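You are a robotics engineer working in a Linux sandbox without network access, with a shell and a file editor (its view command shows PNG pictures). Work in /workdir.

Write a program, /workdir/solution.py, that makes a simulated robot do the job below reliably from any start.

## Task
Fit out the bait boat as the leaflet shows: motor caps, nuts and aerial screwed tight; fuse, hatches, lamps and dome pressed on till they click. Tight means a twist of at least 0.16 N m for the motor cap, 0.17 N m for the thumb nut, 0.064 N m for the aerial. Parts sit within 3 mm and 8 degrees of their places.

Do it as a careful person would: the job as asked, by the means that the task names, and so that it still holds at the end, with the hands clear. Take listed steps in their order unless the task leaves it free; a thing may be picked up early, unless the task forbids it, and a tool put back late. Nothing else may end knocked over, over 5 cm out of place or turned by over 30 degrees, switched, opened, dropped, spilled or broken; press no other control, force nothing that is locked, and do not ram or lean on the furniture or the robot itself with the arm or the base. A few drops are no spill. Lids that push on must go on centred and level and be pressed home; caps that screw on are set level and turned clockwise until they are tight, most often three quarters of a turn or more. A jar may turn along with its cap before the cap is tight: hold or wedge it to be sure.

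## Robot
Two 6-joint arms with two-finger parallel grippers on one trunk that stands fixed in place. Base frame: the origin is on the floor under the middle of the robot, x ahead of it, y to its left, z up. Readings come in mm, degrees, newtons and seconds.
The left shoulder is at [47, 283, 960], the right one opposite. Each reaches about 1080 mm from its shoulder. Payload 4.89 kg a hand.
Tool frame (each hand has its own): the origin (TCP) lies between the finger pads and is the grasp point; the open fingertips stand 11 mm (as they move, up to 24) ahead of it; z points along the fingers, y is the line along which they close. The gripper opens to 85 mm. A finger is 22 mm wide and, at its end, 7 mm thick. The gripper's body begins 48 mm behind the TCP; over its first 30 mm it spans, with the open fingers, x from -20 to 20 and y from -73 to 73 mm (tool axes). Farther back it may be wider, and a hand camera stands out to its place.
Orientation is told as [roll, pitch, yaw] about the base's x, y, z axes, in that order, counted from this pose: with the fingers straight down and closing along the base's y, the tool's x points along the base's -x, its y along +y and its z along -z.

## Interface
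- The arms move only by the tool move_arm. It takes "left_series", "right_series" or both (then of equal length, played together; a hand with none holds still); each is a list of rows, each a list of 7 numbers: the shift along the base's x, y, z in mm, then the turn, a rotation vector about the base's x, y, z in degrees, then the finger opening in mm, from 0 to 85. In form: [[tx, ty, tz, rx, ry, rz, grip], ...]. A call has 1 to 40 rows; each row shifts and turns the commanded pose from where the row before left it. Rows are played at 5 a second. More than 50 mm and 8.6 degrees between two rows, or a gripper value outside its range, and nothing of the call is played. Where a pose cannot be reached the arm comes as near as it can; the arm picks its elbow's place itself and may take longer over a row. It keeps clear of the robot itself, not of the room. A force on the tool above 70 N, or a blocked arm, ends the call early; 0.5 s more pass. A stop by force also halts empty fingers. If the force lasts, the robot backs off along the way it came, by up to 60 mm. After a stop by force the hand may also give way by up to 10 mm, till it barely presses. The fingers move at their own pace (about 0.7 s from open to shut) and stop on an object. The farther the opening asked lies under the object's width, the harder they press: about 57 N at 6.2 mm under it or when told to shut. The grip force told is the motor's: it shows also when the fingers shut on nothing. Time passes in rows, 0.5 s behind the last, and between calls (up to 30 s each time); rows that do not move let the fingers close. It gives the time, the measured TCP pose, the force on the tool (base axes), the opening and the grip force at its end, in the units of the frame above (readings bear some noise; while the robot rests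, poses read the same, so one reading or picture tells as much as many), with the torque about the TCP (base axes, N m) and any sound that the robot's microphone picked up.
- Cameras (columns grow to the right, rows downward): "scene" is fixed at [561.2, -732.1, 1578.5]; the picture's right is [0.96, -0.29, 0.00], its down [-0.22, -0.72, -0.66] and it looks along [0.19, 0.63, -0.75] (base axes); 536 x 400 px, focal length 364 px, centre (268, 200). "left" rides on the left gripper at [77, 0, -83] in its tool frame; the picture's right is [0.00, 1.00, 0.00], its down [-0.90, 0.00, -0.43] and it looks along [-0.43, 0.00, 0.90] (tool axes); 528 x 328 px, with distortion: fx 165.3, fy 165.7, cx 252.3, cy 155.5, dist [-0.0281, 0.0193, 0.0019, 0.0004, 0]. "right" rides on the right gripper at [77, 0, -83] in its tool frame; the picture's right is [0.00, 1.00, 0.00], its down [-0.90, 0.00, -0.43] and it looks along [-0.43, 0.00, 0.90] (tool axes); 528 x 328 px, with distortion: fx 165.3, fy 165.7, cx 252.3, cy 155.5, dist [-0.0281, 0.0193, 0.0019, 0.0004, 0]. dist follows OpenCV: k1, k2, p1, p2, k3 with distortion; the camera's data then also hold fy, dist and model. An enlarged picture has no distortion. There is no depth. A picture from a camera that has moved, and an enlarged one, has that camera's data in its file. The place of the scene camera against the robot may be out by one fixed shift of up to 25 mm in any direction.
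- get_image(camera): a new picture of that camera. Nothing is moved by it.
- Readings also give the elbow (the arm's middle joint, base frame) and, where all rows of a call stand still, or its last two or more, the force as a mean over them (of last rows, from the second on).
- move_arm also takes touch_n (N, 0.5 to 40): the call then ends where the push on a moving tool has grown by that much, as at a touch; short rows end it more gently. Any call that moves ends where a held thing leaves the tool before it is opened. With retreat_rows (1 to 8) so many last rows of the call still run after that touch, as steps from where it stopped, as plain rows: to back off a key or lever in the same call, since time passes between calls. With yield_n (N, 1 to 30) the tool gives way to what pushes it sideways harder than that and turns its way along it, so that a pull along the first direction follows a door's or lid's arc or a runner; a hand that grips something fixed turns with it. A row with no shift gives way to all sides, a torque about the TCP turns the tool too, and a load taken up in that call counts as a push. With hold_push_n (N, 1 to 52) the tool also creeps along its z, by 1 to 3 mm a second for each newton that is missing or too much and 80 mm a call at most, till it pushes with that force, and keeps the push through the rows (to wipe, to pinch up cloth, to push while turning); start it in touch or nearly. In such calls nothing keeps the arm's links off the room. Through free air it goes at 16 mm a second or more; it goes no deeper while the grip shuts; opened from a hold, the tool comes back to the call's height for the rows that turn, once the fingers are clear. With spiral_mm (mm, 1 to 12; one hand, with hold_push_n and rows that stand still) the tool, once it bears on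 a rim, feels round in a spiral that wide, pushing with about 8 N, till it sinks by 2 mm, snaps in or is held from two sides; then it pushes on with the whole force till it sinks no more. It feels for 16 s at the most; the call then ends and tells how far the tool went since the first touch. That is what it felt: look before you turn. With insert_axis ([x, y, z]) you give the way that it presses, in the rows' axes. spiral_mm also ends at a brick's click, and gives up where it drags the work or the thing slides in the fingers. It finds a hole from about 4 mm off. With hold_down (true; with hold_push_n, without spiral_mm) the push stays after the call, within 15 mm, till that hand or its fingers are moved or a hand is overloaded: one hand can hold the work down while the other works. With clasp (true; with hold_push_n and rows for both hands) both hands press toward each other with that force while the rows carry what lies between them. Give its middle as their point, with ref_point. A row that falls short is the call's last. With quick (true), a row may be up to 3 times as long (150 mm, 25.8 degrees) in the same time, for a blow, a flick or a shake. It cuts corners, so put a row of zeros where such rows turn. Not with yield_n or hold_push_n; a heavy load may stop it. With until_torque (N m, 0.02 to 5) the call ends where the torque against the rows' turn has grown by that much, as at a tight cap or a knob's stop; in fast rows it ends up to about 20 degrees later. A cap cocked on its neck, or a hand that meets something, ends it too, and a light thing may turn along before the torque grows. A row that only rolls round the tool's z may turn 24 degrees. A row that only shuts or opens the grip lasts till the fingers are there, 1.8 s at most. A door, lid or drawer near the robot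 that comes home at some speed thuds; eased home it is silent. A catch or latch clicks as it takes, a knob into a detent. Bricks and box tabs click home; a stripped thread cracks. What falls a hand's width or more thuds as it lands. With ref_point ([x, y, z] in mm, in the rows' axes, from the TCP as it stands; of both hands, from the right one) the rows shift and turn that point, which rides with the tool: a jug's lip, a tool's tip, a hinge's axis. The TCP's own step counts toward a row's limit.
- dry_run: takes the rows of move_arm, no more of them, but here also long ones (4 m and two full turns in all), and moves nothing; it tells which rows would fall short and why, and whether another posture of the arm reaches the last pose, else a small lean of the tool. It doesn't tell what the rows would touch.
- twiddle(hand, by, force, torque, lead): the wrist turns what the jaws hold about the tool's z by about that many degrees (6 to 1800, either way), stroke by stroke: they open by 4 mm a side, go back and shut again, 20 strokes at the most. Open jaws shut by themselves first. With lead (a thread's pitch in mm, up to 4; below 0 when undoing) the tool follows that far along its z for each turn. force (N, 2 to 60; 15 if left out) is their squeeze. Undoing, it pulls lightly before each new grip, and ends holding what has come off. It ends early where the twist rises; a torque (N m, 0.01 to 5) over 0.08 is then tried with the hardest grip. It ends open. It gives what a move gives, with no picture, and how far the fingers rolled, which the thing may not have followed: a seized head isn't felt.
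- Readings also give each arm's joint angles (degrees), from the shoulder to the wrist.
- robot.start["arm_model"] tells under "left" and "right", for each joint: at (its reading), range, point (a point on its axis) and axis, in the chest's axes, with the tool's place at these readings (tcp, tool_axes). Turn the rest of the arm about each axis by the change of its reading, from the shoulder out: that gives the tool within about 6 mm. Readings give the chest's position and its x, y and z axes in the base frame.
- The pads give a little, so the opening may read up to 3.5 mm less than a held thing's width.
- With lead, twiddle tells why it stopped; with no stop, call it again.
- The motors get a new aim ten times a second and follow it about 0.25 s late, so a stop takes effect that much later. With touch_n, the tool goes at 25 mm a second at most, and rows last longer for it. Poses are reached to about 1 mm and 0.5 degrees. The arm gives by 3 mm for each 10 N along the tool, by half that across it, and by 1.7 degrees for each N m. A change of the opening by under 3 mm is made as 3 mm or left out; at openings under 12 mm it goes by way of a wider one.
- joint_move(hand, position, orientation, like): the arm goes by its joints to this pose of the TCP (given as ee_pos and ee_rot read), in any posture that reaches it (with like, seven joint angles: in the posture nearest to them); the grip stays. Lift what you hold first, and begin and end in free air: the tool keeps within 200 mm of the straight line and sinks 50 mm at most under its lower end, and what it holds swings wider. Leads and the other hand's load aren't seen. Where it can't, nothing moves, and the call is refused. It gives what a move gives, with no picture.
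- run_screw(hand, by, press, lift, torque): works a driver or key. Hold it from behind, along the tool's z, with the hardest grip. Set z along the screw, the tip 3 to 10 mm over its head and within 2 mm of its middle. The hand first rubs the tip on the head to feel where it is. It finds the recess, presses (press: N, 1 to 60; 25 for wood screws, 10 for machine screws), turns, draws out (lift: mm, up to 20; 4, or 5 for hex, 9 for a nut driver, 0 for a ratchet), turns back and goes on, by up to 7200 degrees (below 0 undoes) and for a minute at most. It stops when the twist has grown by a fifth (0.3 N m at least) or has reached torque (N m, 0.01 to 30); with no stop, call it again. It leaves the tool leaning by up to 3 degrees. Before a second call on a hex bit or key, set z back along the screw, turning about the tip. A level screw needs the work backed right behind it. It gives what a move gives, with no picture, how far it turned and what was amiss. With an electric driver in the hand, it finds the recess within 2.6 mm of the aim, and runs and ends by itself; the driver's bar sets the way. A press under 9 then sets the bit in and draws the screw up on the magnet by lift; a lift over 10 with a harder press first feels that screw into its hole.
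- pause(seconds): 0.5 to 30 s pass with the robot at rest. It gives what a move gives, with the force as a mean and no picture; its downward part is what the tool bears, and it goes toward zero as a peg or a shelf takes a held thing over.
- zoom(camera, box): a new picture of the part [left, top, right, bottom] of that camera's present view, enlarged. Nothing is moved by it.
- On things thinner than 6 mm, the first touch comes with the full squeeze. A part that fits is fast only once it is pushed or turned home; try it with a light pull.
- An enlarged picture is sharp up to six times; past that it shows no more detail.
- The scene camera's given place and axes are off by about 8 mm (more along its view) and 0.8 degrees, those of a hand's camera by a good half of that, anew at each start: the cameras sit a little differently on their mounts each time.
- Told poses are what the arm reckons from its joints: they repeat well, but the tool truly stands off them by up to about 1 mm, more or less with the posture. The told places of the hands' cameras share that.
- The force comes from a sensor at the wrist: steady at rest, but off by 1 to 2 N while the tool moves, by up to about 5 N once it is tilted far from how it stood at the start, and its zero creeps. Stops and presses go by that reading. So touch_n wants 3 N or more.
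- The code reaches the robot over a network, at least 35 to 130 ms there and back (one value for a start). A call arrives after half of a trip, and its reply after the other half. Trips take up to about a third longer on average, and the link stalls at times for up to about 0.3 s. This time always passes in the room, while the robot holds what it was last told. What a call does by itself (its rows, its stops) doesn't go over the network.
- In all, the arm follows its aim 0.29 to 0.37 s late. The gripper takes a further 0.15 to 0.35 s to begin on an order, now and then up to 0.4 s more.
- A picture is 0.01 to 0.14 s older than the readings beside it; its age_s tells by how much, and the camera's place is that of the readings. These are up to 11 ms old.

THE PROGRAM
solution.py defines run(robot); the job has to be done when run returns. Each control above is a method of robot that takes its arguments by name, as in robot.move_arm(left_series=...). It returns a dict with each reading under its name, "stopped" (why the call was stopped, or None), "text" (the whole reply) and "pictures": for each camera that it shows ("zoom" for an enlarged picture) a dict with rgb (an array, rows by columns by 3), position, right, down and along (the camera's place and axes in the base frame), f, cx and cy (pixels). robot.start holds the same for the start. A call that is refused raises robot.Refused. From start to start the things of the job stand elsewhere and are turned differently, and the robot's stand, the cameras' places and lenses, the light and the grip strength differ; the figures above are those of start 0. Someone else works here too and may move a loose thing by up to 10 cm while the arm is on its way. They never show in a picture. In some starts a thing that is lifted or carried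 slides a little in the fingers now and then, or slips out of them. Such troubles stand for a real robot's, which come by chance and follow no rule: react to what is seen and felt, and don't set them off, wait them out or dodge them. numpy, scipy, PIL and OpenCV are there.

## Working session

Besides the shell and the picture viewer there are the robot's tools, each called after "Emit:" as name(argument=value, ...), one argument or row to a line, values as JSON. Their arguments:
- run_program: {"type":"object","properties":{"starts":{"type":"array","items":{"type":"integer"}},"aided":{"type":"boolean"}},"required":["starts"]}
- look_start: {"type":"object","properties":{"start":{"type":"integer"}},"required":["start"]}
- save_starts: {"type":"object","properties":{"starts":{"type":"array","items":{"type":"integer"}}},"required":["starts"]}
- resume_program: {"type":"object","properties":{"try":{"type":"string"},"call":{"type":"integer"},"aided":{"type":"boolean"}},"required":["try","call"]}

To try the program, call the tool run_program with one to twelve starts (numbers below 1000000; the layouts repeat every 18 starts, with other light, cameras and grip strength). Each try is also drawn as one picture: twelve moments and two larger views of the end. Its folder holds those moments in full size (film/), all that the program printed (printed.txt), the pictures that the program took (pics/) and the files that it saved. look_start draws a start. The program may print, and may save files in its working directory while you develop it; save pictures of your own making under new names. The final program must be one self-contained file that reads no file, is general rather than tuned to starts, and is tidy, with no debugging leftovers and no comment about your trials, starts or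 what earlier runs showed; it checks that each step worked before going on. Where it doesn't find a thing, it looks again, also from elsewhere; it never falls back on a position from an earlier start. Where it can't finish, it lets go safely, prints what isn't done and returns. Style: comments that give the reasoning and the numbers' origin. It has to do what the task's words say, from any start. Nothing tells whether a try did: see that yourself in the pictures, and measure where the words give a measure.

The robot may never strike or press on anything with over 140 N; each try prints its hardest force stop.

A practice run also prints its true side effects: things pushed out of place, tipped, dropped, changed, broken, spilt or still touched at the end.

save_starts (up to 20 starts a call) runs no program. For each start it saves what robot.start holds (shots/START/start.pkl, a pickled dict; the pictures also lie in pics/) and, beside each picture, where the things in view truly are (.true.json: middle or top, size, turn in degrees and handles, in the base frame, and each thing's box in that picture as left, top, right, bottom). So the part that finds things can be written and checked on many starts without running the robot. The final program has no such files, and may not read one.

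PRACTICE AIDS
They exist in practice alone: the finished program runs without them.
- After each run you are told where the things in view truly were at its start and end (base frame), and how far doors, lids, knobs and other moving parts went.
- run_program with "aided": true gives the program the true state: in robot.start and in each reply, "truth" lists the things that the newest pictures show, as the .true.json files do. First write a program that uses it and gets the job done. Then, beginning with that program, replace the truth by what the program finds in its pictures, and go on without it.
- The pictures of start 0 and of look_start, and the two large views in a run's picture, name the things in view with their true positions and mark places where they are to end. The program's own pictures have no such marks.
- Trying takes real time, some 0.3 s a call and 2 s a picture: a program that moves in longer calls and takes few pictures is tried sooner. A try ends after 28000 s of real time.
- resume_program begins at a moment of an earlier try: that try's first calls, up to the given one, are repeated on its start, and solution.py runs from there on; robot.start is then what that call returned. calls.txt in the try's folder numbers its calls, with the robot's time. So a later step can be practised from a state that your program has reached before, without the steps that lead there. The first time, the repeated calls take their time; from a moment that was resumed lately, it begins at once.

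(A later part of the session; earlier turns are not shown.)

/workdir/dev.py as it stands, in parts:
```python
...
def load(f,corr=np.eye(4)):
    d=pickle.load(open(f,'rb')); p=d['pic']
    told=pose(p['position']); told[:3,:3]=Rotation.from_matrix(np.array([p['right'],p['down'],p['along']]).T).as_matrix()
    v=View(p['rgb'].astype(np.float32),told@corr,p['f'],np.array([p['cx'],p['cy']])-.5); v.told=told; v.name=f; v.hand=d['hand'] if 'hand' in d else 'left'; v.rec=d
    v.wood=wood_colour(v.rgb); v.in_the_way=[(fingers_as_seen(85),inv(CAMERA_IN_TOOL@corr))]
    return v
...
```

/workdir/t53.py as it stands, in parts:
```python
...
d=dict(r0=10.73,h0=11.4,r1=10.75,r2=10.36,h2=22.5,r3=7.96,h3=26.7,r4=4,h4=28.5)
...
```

View /workdir/v/a.png

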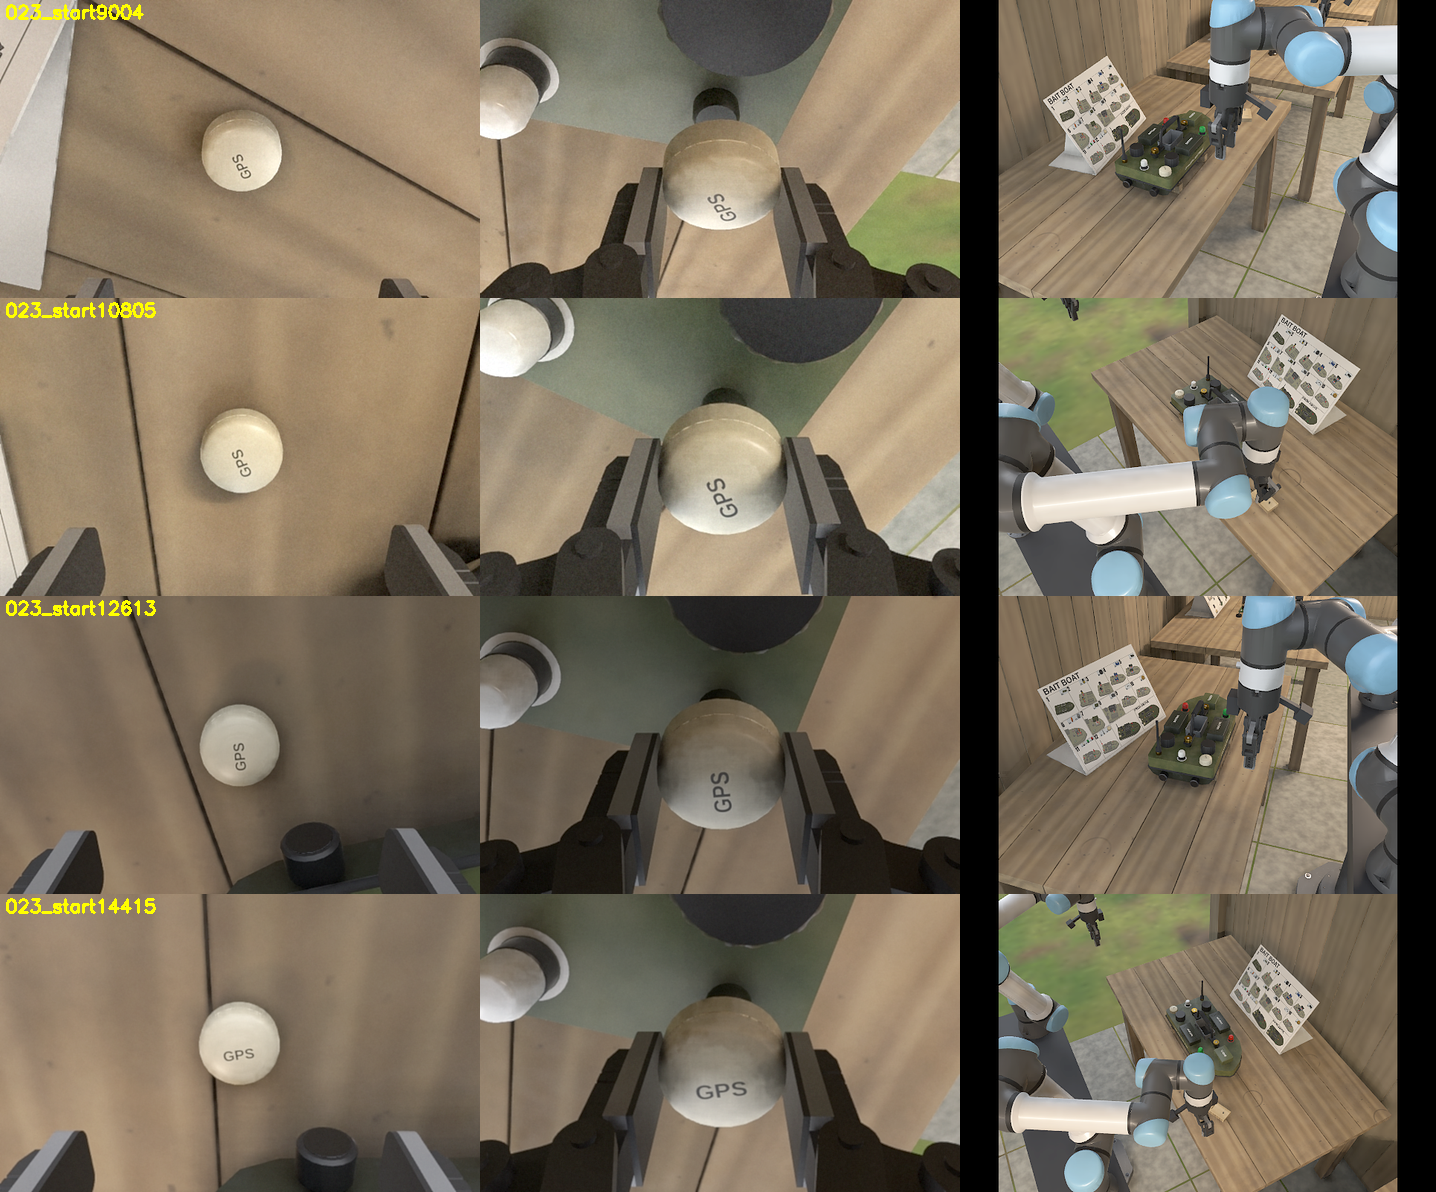

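View /workdir/runs/023_start12613/film.png

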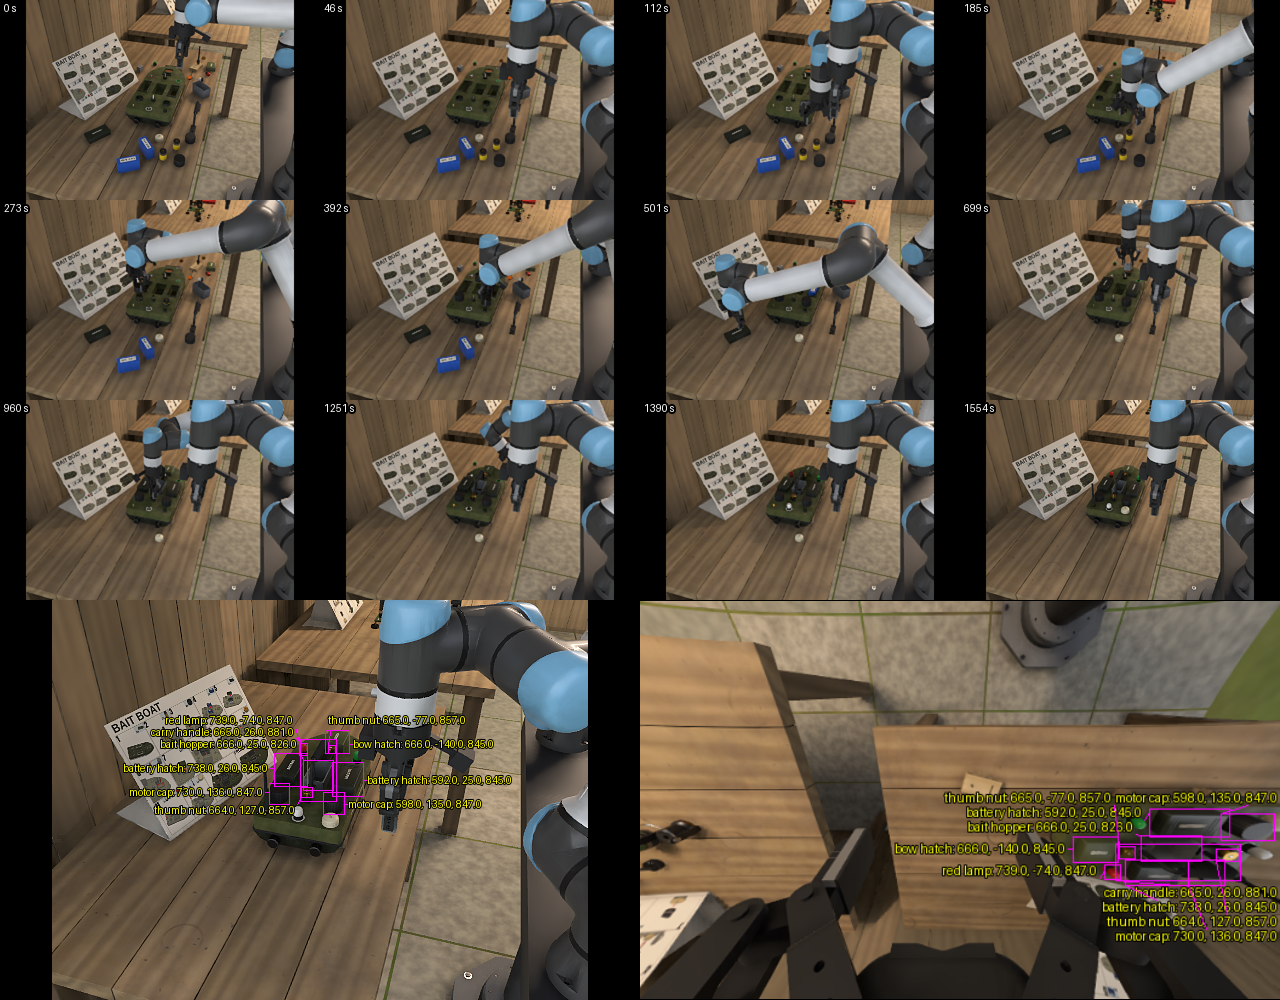

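View /workdir/runs/023_start14415/film.png

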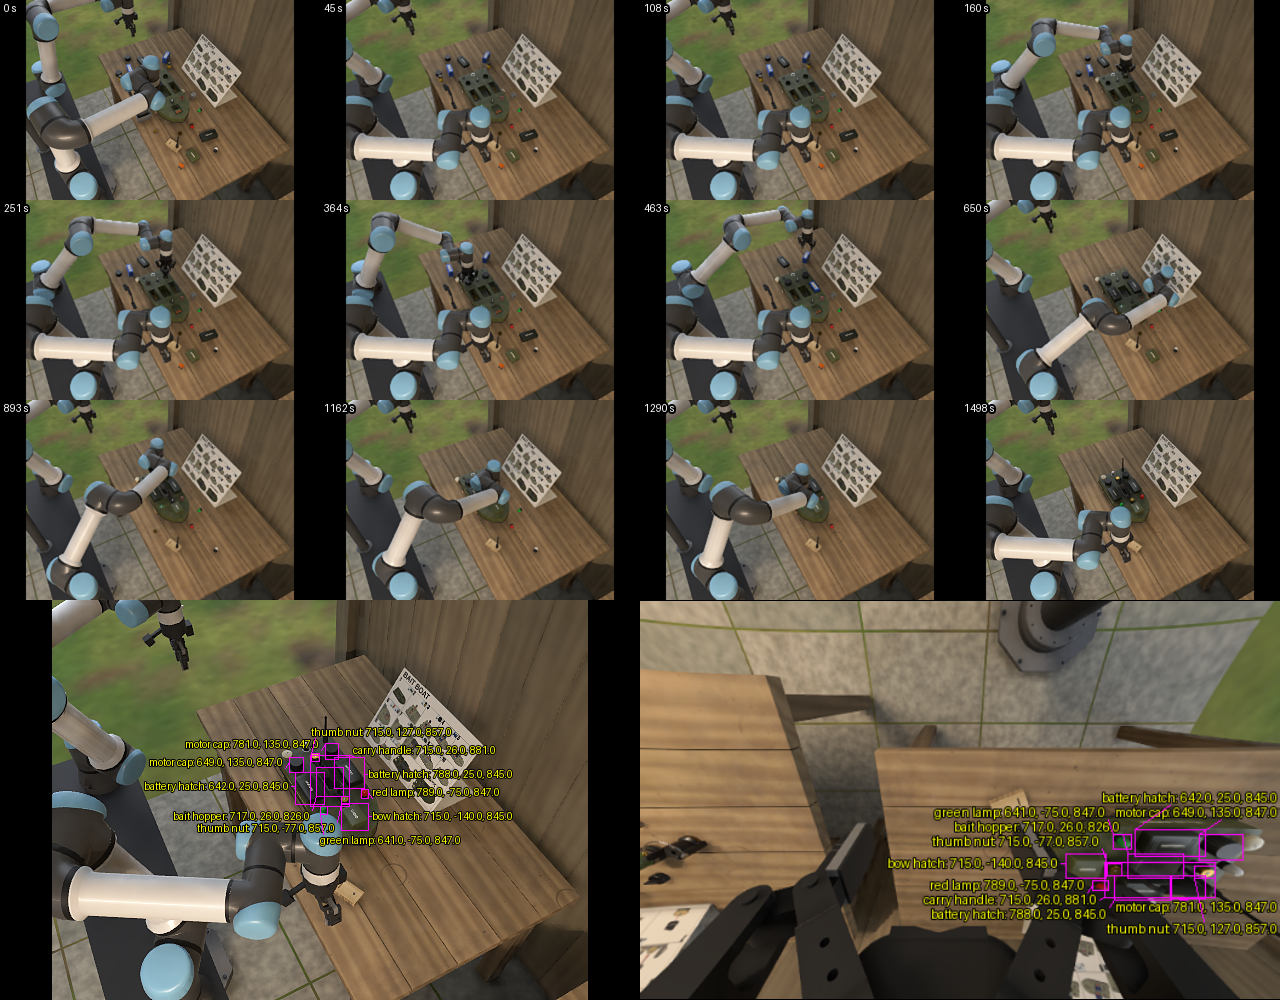

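Emit:
run_program(
  starts=[16207,18014,19816,21600],
)

```text
start 16207: the program ran to its end; ended at 1491 s after 608 calls; force stops 0; side effects: none; picture: runs/024_start16207/film.png
truly, at the start (base frame, mm): drive motor middle [564.0, 364.0, 767.0], turned -162.0 degrees; battery pack middle [683.0, 277.0, 766.0], turned 23.0 degrees; drive motor middle [686.0, 214.0, 767.0], turned 173.0 degrees; battery pack middle [848.0, 331.0, 766.0], turned 2.0 degrees; receiver middle [605.0, -325.0, 756.0], turned 117.0 degrees; bait hopper middle [519.0, -183.0, 768.0], turned 25.0 degrees; carry handle middle [543.0, 55.0, 777.0], turned -86.0 degrees; motor cap middle [604.0, 436.0, 754.0], turned -7.0 degrees; battery hatch middle [901.0, 178.0, 752.0], turned -82.0 degrees; thumb nut middle [780.0, -493.0, 745.0], turned -173.0 degrees; motor cap middle [733.0, 407.0, 754.0], turned -44.0 degrees; battery hatch middle [662.0, -441.0, 752.0], turned -142.0 degrees; thumb nut middle [789.0, -390.0, 745.0], turned 13.0 degrees; fuse middle [860.0, -169.0, 744.0], turned 160.0 degrees; bow hatch middle [699.0, -561.0, 753.0], turned 40.0 degrees; red lamp middle [884.0, -121.0, 751.0], turned -170.0 degrees
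truly, at the end (base frame, mm): drive motor middle [649.0, 86.0, 829.0], turned 46.0 degrees; battery pack middle [642.0, -24.0, 826.0], turned 90.0 degrees; drive motor middle [780.0, 86.0, 829.0], turned 174.0 degrees; battery pack middle [788.0, -24.0, 826.0], turned 90.0 degrees; receiver middle [714.0, -176.0, 836.0], turned 90.0 degrees; bait hopper middle [714.0, -24.0, 826.0], turned -90.0 degrees; carry handle middle [714.0, -24.0, 881.0], turned 90.0 degrees; motor cap middle [649.0, 86.0, 847.0], turned 9.0 degrees; battery hatch middle [788.0, -24.0, 845.0], turned 90.0 degrees; thumb nut middle [714.0, -126.0, 857.0], turned 108.0 degrees; motor cap middle [781.0, 86.0, 847.0], turned -160.0 degrees; battery hatch middle [642.0, -24.0, 845.0], turned -90.0 degrees; thumb nut middle [715.0, 78.0, 857.0], turned -128.0 degrees; bow hatch middle [714.0, -189.0, 845.0], turned -90.0 degrees; red lamp middle [788.0, -124.0, 847.0], turned -115.0 degrees; green lamp middle [640.0, -124.0, 847.0], turned 180.0 degrees
The boat is fitted out.

start 18014: the program ran to its end; ended at 1585 s after 668 calls; force stops 0; side effects: none; picture: runs/024_start18014/film.png
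truly, at the start (base frame, mm): drive motor middle [875.0, 168.0, 767.0], turned -73.0 degrees; battery pack middle [717.0, 422.0, 766.0], turned -35.0 degrees; drive motor middle [884.0, 231.0, 767.0], turned -112.0 degrees; battery pack middle [690.0, 282.0, 766.0], turned -106.0 degrees; receiver middle [557.0, -177.0, 756.0], turned 132.0 degrees; bait hopper middle [492.0, -269.0, 768.0], turned -96.0 degrees; carry handle middle [522.0, 5.0, 777.0], turned 84.0 degrees; motor cap middle [599.0, 255.0, 754.0], turned -55.0 degrees; battery hatch middle [792.0, 219.0, 752.0], turned -79.0 degrees; thumb nut middle [570.0, -291.0, 745.0], turned 127.0 degrees; motor cap middle [585.0, 343.0, 754.0], turned 137.0 degrees; battery hatch middle [597.0, -571.0, 752.0], turned 80.0 degrees; thumb nut middle [480.0, -350.0, 745.0], turned -105.0 degrees; fuse middle [775.0, -552.0, 744.0], turned -77.0 degrees; bow hatch middle [785.0, -409.0, 753.0], turned -153.0 degrees; red lamp middle [514.0, -595.0, 751.0], turned 149.0 degrees
truly, at the end (base frame, mm): drive motor middle [779.0, 35.0, 829.0], turned 110.0 degrees; battery pack middle [640.0, -76.0, 826.0], turned -90.0 degrees; drive motor middle [647.0, 35.0, 829.0], turned 100.0 degrees; battery pack middle [787.0, -76.0, 826.0], turned -90.0 degrees; receiver middle [715.0, -227.0, 836.0], turned -90.0 degrees; bait hopper middle [713.0, -74.0, 826.0], turned 89.0 degrees; carry handle middle [714.0, -75.0, 881.0], turned 90.0 degrees; motor cap middle [779.0, 35.0, 847.0], turned -49.0 degrees; battery hatch middle [641.0, -75.0, 845.0], turned 90.0 degrees; thumb nut middle [713.0, 27.0, 857.0], turned -13.0 degrees; motor cap middle [647.0, 35.0, 847.0], turned 52.0 degrees; battery hatch middle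 [787.0, -75.0, 845.0], turned 90.0 degrees; thumb nut middle [714.0, -177.0, 857.0], turned 167.0 degrees; fuse middle [715.0, -259.0, 836.0], turned 90.0 degrees; bow hatch middle [714.0, -240.0, 845.0], turned 90.0 degrees; red lamp middle [788.0, -175.0, 847.0], turned -115.0 degrees
battery: the battery slipped out of the fingers
The boat is fitted out.

start 19816: the program ran to its end; ended at 1390 s after 589 calls; force stops 0; side effects: none; picture: runs/024_start19816/film.png
truly, at the start (base frame, mm): drive motor middle [535.0, 22.0, 767.0], turned 66.0 degrees; battery pack middle [610.0, 493.0, 766.0], turned -137.0 degrees; drive motor middle [646.0, 272.0, 767.0], turned 114.0 degrees; battery pack middle [706.0, 511.0, 766.0], turned -92.0 degrees; receiver middle [592.0, -5.0, 756.0], turned -97.0 degrees; bait hopper middle [576.0, -106.0, 768.0], turned -18.0 degrees; carry handle middle [586.0, 144.0, 777.0], turned -91.0 degrees; motor cap middle [561.0, 405.0, 754.0], turned 65.0 degrees; battery hatch middle [1054.0, 250.0, 752.0], turned 167.0 degrees; thumb nut middle [886.0, -222.0, 745.0], turned 20.0 degrees; motor cap middle [852.0, 398.0, 754.0], turned 16.0 degrees; battery hatch middle [902.0, -373.0, 752.0], turned -52.0 degrees; thumb nut middle [590.0, -389.0, 745.0], turned -42.0 degrees; fuse middle [604.0, -235.0, 744.0], turned -117.0 degrees; bow hatch middle [756.0, -476.0, 753.0], turned 126.0 degrees; red lamp middle [677.0, -494.0, 751.0], turned 131.0 degrees
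truly, at the end (base frame, mm): drive motor middle [699.0, 135.0, 829.0], turned -56.0 degrees; battery pack middle [838.0, 24.0, 826.0], turned 90.0 degrees; drive motor middle [831.0, 134.0, 829.0], turned 175.0 degrees; battery pack middle [693.0, 25.0, 826.0], turned -90.0 degrees; receiver middle [765.0, -127.0, 836.0], turned -90.0 degrees; bait hopper middle [766.0, 26.0, 826.0], turned -90.0 degrees; carry handle middle [765.0, 25.0, 881.0], turned -90.0 degrees; motor cap middle [699.0, 135.0, 847.0], turned 99.0 degrees; battery hatch middle [692.0, 25.0, 845.0], turned -90.0 degrees; thumb nut middle [765.0, 127.0, 857.0], turned -158.0 degrees; motor cap middle [831.0, 135.0, 847.0], turned -98.0 degrees; battery hatch middle [838.0, 25.0, 845.0], turned 90.0 degrees; thumb nut middle [765.0, -77.0, 857.0], turned -128.0 degrees; fuse middle [766.0, -159.0, 836.0], turned 90.0 degrees; bow hatch middle [765.0, -140.0, 845.0], turned 90.0 degrees; red lamp middle [839.0, -75.0, 847.0], turned -105.0 degrees
The boat is fitted out.

start 21600: the program ran to its end; ended at 1965 s after 825 calls; force stops 5, the hardest at 97 N; side effects: none; picture: runs/024_start21600/film.png
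truly, at the start (base frame, mm): drive motor middle [648.0, 286.0, 767.0], turned -141.0 degrees; battery pack middle [773.0, 342.0, 766.0], turned 41.0 degrees; drive motor middle [873.0, 338.0, 767.0], turned 73.0 degrees; battery pack middle [797.0, 480.0, 766.0], turned -175.0 degrees; receiver middle [795.0, -440.0, 756.0], turned 87.0 degrees; bait hopper middle [637.0, -117.0, 768.0], turned 55.0 degrees; carry handle middle [643.0, 102.0, 777.0], turned -94.0 degrees; motor cap middle [698.0, 462.0, 754.0], turned 157.0 degrees; battery hatch middle [976.0, 375.0, 752.0], turned -163.0 degrees; thumb nut middle [695.0, -16.0, 745.0], turned -101.0 degrees; motor cap middle [626.0, 376.0, 754.0], turned -66.0 degrees; battery hatch middle [872.0, -344.0, 752.0], turned -14.0 degrees; thumb nut middle [668.0, -207.0, 745.0], turned 82.0 degrees; fuse middle [596.0, -240.0, 744.0], turned -172.0 degrees; bow hatch middle [896.0, -485.0, 753.0], turned 100.0 degrees; red lamp middle [984.0, -188.0, 751.0], turned -146.0 degrees
truly, at the end (base frame, mm): drive motor middle [751.0, 128.0, 829.0], turned 58.0 degrees; battery pack middle [743.0, 19.0, 826.0], turned 90.0 degrees; drive motor middle [883.0, 128.0, 829.0], turned -111.0 degrees; battery pack middle [889.0, 18.0, 826.0], turned -90.0 degrees; receiver middle [816.0, -133.0, 836.0], turned 90.0 degrees; bait hopper middle [817.0, 20.0, 826.0], turned -90.0 degrees; carry handle middle [817.0, 18.0, 881.0], turned 90.0 degrees; motor cap middle [883.0, 128.0, 847.0], turned 40.0 degrees; battery hatch middle [890.0, 18.0, 845.0], turned 90.0 degrees; thumb nut middle [816.0, -84.0, 857.0], turned -162.0 degrees; motor cap middle [751.0, 128.0, 847.0], turned -34.0 degrees; battery hatch middle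 [744.0, 18.0, 845.0], turned -90.0 degrees; thumb nut middle [817.0, 120.0, 857.0], turned -37.0 degrees; fuse middle [817.0, -166.0, 836.0], turned 90.0 degrees; bow hatch middle [816.0, -147.0, 845.0], turned -90.0 degrees; red lamp middle [890.0, -82.0, 847.0], turned -116.0 degrees
motor: the fingers didn't close on it as they should
motor: it isn't where it was seen
receiver: the receiver slipped out of the fingers
thumb nut: the thumb nut slipped out of the fingers
thumb nut: it doesn't go onto its seat
thumb nut: it doesn't go onto its seat
thumb nut: it doesn't go onto its seat
thumb nut: it doesn't go onto its seat
thumb nut: it doesn't go onto its seat
thumb nut: the arm was stopped on its way (stopped in row 35 (right hand): the force on the tool passed its limit at 70 N (the readings are from after the stop); the commanded pose is now the measured one)
thumb nut: the arm was stopped on its way (stopped in row 8 (right hand): the force on the tool passed its limit at 77 N (the readings are from after the stop); the commanded pose is now the measured one)
thumb nut: the arm was stopped on its way (stopped in row 9 (right hand): the force on the tool passed its limit at 78 N (the readings are from after the stop); the commanded pose is now the measured one)
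thumb nut: the arm was stopped on its way (stopped in row 1 (right hand): the force on the tool passed its limit at 70 N (the readings are from after the stop); the commanded pose is now the measured one)
thumb nut: the arm was stopped on its way (stopped in row 8 (right hand): the force on the tool passed its limit at 97 N (the readings are from after the stop); the commanded pose is now the measured one)
The boat is fitted out.
```

```bash
cd /workdir; cmp solution.py final_v2.py && echo same; cat sheet.py; ls runs/024_start21600/film; python3 - <<'EOF'
import glob,json,numpy as np
run='runs/024_start21600'
T={int(l.split()[0]):l.split()[1] for l in open(run+'/calls.txt') if l[0].isdigit()}
P=sorted(glob.glob(run+'/pics/*_zoom.json'),key=lambda f:int(f.split('/')[-1].split('_')[0]))
print(json.load(open(P[100])))
for f in P:
    n=int(f.split('/')[-1].split('_')[0]); d=json.load(open(f))
    if n>400: print(n,np.round(d['position']),np.round(d['along'],2),round(d['f']))
EOF
head -5 runs/024_start21600/calls.txt
```

```text
same
"""sheet.py RUN cols scale n n ... -> v/a.png"""
import sys,json
from PIL import Image,ImageDraw
run,cols,sc=sys.argv[1],int(sys.argv[2]),float(sys.argv[3]); ns=sys.argv[4:]
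ims=[]
for n in ns:
    i=Image.open(f'runs/{run}/pics/{int(n):03d}_zoom.png').convert('RGB'); i=i.resize((int(i.width*sc),int(i.height*sc)),Image.LANCZOS)
    ImageDraw.Draw(i).text((3,3),n,fill=(255,255,0)); ims.append(i)
w=max(i.width for i in ims);h=max(i.height for i in ims); M=Image.new('RGB',(w*cols,h*((len(ims)+cols-1)//cols)))
for k,i in enumerate(ims): M.paste(i,((k%cols)*w,(k//cols)*h))
M.save('v/a.png')
00_0s.png
01_50s.png
02_148s.png
03_225s.png
04_320s.png
05_456s.png
06_703s.png
07_966s.png
08_1206s.png
09_1417s.png
10_1750s.png
11_1965s.png
{'position': [787.3, -31.7, 1016.5], 'right': [0.8721, 0.4894, -0.0026], 'down': [0.4814, -0.857, 0.1836], 'along': [0.0876, -0.1613, -0.983], 'f': 217.0, 'cx': 264.6, 'cy': 206.7, 'age_s': 0.105}
406 [835.  51. 999.] [-0.1   0.42 -0.9 ] 217
407 [835.  51. 999.] [-0.1   0.42 -0.9 ] 510
414 [ 834.   53. 1080.] [-0.11  0.42 -0.9 ] 489
475 [671.  27. 972.] [ 0.25 -0.45 -0.86] 478
482 [718. -53. 895.] [-0.23 -0.13 -0.96] 217
483 [718. -53. 895.] [-0.23 -0.13 -0.96] 559
489 [597. -80. 916.] [ 0.43  0.   -0.9 ] 473
500 [ 617.  -80. 1066.] [ 0.44 -0.   -0.9 ] 288
502 [706.   4. 930.] [-0.26 -0.45 -0.86] 466
511 [ 811.  -22. 1017.] [-0.   -0.18 -0.98] 217
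512 [ 811.  -22. 1017.] [-0.   -0.18 -0.98] 578
516 [ 814.  -25. 1017.] [-0.01 -0.18 -0.98] 217
517 [ 814.  -25. 1017.] [-0.01 -0.18 -0.98] 574
522 [ 814.  -26. 1017.] [-0.01 -0.18 -0.98] 217
523 [ 814.  -26. 1017.] [-0.01 -0.18 -0.98] 576
528 [734. -40. 901.] [-0.18  0.   -0.98] 217
529 [734. -40. 901.] [-0.18  0.   -0.98] 582
537 [706.   4. 932.] [-0.26 -0.45 -0.86] 467
547 [ 788.  -32. 1017.] [ 0.09 -0.16 -0.98] 217
548 [ 788.  -32. 1017.] [ 0.09 -0.16 -0.98] 566
552 [ 788.  -31. 1016.] [ 0.09 -0.16 -0.98] 217
553 [ 788.  -31. 1016.] [ 0.09 -0.16 -0.98] 576
557 [ 787.  -32. 1016.] [ 0.09 -0.16 -0.98] 217
558 [ 787.  -32. 1016.] [ 0.09 -0.16 -0.98] 570
563 [736. -39. 900.] [-0.19  0.   -0.98] 217
564 [736. -39. 900.] [-0.19  0.   -0.98] 588
572 [706.   2. 932.] [-0.26 -0.45 -0.86] 467
582 [ 841.  -33. 1018.] [-0.1  -0.16 -0.98] 217
583 [ 841.  -33. 1018.] [-0.1  -0.16 -0.98] 569
587 [ 839.  -32. 1018.] [-0.1  -0.16 -0.98] 217
588 [ 839.  -32. 1018.] [-0.1  -0.16 -0.98] 576
592 [ 840.  -32. 1018.] [-0.09 -0.16 -0.98] 217
593 [ 840.  -32. 1018.] [-0.09 -0.16 -0.98] 578
598 [736. -39. 902.] [-0.18  0.   -0.98] 217
599 [736. -39. 902.] [-0.18  0.   -0.98] 570
607 [590. -41. 928.] [ 0.65 -0.   -0.76] 476
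615 [813.  18. 977.] [-0.01 -0.65 -0.76] 217
616 [813.  18. 977.] [-0.01 -0.65 -0.76] 495
620 [814.  18. 977.] [-0.01 -0.65 -0.76] 217
621 [814.  18. 977.] [-0.01 -0.65 -0.76] 500
625 [815.  19. 977.] [-0.01 -0.65 -0.76] 217
626 [815.  19. 977.] [-0.01 -0.65 -0.76] 500
630 [590. -41. 860.] [ 0.65 -0.   -0.76] 217
631 [591. -41. 860.] [ 0.65 -0.   -0.76] 518
639 [639. -41. 973.] [ 0.51  0.   -0.86] 483
646 [ 724. -164.  920.] [ 0.68  0.66 -0.33] 217
647 [ 724. -164.  920.] [ 0.68  0.66 -0.33] 472
651 [ 724. -162.  921.] [ 0.67  0.66 -0.34] 217
652 [ 724. -162.  920.] [ 0.67  0.66 -0.34] 472
657 [ 725. -163.  921.] [ 0.67  0.66 -0.34] 217
658 [ 725. -163.  921.] [ 0.67  0.66 -0.34] 475
670 [ 608.  -47. 1067.] [ 0.43  0.   -0.9 ] 288
672 [732. -57. 968.] [-0.18  0.05 -0.98] 494
679 [ 811. -130. 1017.] [-0.    0.18 -0.98] 217
680 [ 811. -130. 1017.] [-0.    0.18 -0.98] 576
686 [ 817. -136. 1099.] [ 0.    0.18 -0.98] 500
746 [ 609. -301.  952.] [ 0.14 -0.31 -0.94] 460
754 [692. 153. 896.] [ 0.91  0.24 -0.33] 217
755 [692. 153. 896.] [ 0.91  0.24 -0.33] 415
763 [ 711.  158. 1004.] [ 0.75  0.2  -0.63] 451
773 [ 618. -485.  947.] [-0.21  0.26 -0.94] 458
780 [677.  31. 898.] [ 0.47 -0.82 -0.33] 217
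781 [677.  31. 898.] [ 0.47 -0.82 -0.33] 417
788 [ 903. -240.  901.] [ 0.54  0.36 -0.76] 444
796 [ 905. -324.  861.] [ 0.    0.65 -0.76] 217
797 [ 905. -324.  861.] [ 0.    0.65 -0.76] 460
802 [ 905. -275.  946.] [ 0.    0.51 -0.86] 454
809 [ 884. -101. 1007.] [ 0.09  0.33 -0.94] 217
810 [ 884. -101. 1007.] [ 0.09  0.33 -0.94] 633
818 [ 885. -104. 1085.] [ 0.08  0.32 -0.94] 503
827 [ 606. -299.  951.] [ 0.53 -0.63 -0.57] 288
832 [ 605. -300.  869.] [ 0.53 -0.63 -0.57] 217
835 [835.  89. 976.] [ 0.41  0.71 -0.57] 217
836 [835.  89. 976.] [ 0.41  0.71 -0.57] 206
843 [ 836.   90. 1057.] [ 0.41  0.71 -0.58] 316
867 [892. 260. 902.] [ 0.62 -0.17 -0.76] 413
875 [768.  92. 952.] [-0.17  0.63 -0.76] 217
876 [768.  92. 952.] [-0.17  0.63 -0.76] 417
1 1.5 s move_arm
2 3.9 s move_arm
3 4.8 s move_arm
4 8.4 s move_arm
5 8.4 s zoom
```

View /workdir/runs/024_start21600/film.png

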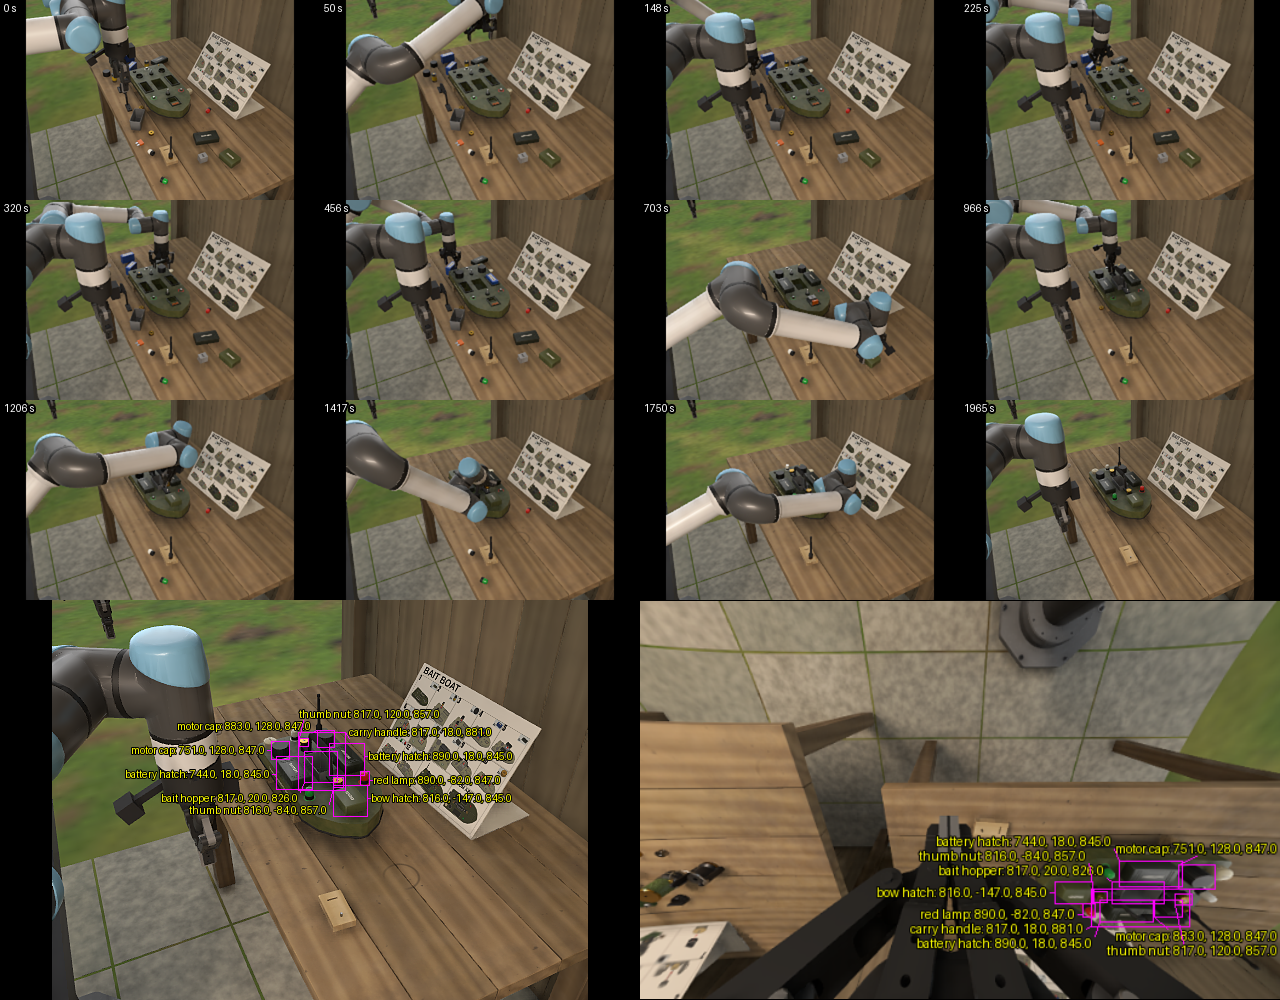

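```bash
cd /workdir; python3 sheet.py 024_start21600 4 0.72 475 482 483 489 502 511 512 517 523 528 548 583 607 615 616 630 639 646 647 652 658 670 672 680; awk '$1>=430 && $1<=650' runs/024_start21600/calls.txt | awk '{printf "%s:%s:%s ", $1,$2,substr($4,1,1)}'
```

```text
430:1042.2:m 431:1048.7:m 432:1049.6:m 433:1051.1:m 434:1055.1:m 435:1055.1:z 436:1055.2:z 437:1058.7:m 438:1060.2:m 439:1061.3:m 440:1068.9:m 441:1073.9:m 442:1074.0:z 443:1075.8:m 444:1077.4:m 445:1082.2:m 446:1083.2:m 447:1084.7:m 448:1086.1:m 449:1087.8:m 450:1088.9:m 451:1090.4:m 452:1090.5:z 453:1096.6:m 454:1096.6:z 455:1098.5:m 456:1107.3:m 457:1109.0:m 458:1115.5:m 459:1116.3:m 460:1117.8:m 461:1126.6:m 462:1128.2:m 463:1128.3:z 464:1128.4:z 465:1130.4:m 466:1132.9:m 467:1134.5:m 468:1134.6:z 469:1134.6:z 470:1136.6:m 471:1139.2:m 472:1140.7:m 473:1140.8:z 474:1140.8:z 475:1143.7:m 476:1146.2:m 477:1155.1:m 478:1156.8:m 479:1156.8:z 480:1156.9:z 481:1160.4:m 482:1161.8:m 483:1162.8:m 484:1163.9:m 485:1165.0:m 486:1174.3:m 487:1176.0:m 488:1176.1:z 489:1177.9:m 490:1186.6:m 491:1188.3:m 492:1194.8:m 493:1195.7:m 494:1197.8:m 495:1206.5:m 496:1207.4:m 497:1207.4:z 498:1207.5:z 499:1209.8:m 500:1212.4:m 501:1213.9:m 502:1214.0:z 503:1214.0:z 504:1216.1:m 505:1218.6:m 506:1220.2:m 507:1220.2:z 508:1220.3:z 509:1222.7:m 510:1225.2:m 511:1234.1:m 512:1235.0:m 513:1235.0:z 514:1235.1:z 515:1238.7:m 516:1239.8:m 517:1240.9:m 518:1242.2:m 519:1243.2:m 520:1252.5:m 521:1254.2:m 522:1254.2:z 523:1256.0:m 524:1264.8:m 525:1266.5:m 526:1272.9:m 527:1273.8:m 528:1275.3:m 529:1284.1:m 530:1286.2:m 531:1286.2:z 532:1286.3:z 533:1288.6:m 534:1291.1:m 535:1293.3:m 536:1293.3:z 537:1293.4:z 538:1296.5:m 539:1299.1:m 540:1301.3:m 541:1301.4:z 542:1301.4:z 543:1303.8:m 544:1306.3:m 545:1315.2:m 546:1317.5:m 547:1317.5:z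 548:1317.6:z 549:1321.5:m 550:1322.9:m 551:1324.8:m 552:1325.8:m 553:1327.1:m 554:1328.2:m 555:1334.7:m 556:1334.8:z 557:1336.9:m 558:1338.5:m 559:1346.4:m 560:1347.3:m 561:1348.7:m 562:1353.5:m 563:1353.6:z 564:1353.7:z 565:1356.3:m 566:1358.9:m 567:1360.4:m 568:1360.5:z 569:1360.5:z 570:1363.0:m 571:1365.6:m 572:1367.2:m 573:1367.2:z 574:1367.3:z 575:1370.0:m 576:1372.6:m 577:1378.0:m 578:1378.0:z 579:1378.1:z 580:1381.1:m 581:1382.9:m 582:1384.8:m 583:1385.9:m 584:1387.2:m 585:1388.2:m 586:1390.3:m 587:1390.4:z 588:1392.2:m 589:1394.8:m 590:1400.7:m 591:1401.6:m 592:1403.2:m 593:1407.6:m 594:1407.7:z 595:1407.7:z 596:1410.1:m 597:1412.7:m 598:1414.8:m 599:1414.8:z 600:1414.9:z 601:1417.4:m 602:1420.0:m 603:1422.2:m 604:1422.2:z 605:1422.3:z 606:1424.9:m 607:1427.5:m 608:1435.2:m 609:1437.5:m 610:1439.8:m 611:1440.5:m 612:1442.7:m 613:1444.1:m 614:1445.4:m 615:1446.4:m 616:1453.8:m 617:1453.9:z 618:1460.8:m 619:1460.8:z 620:1462.8:m 621:1464.8:m 622:1471.2:m 623:1472.1:m 624:1473.6:m 625:1477.9:m 626:1478.0:z 627:1478.0:z 628:1480.3:m 629:1482.5:m 630:1483.6:m 631:1484.7:m 632:1486.7:m 633:1486.7:z 634:1488.8:m 635:1494.3:m 636:1496.6:m 637:1497.5:m 638:1499.6:m 639:1501.4:m 640:1505.5:m 641:1507.4:m 642:1511.1:m 643:1512.8:m 644:1516.7:m 645:1518.5:m 646:1522.8:m 647:1524.2:m 648:1527.7:m 649:1529.2:m 650:1532.7:m 
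```

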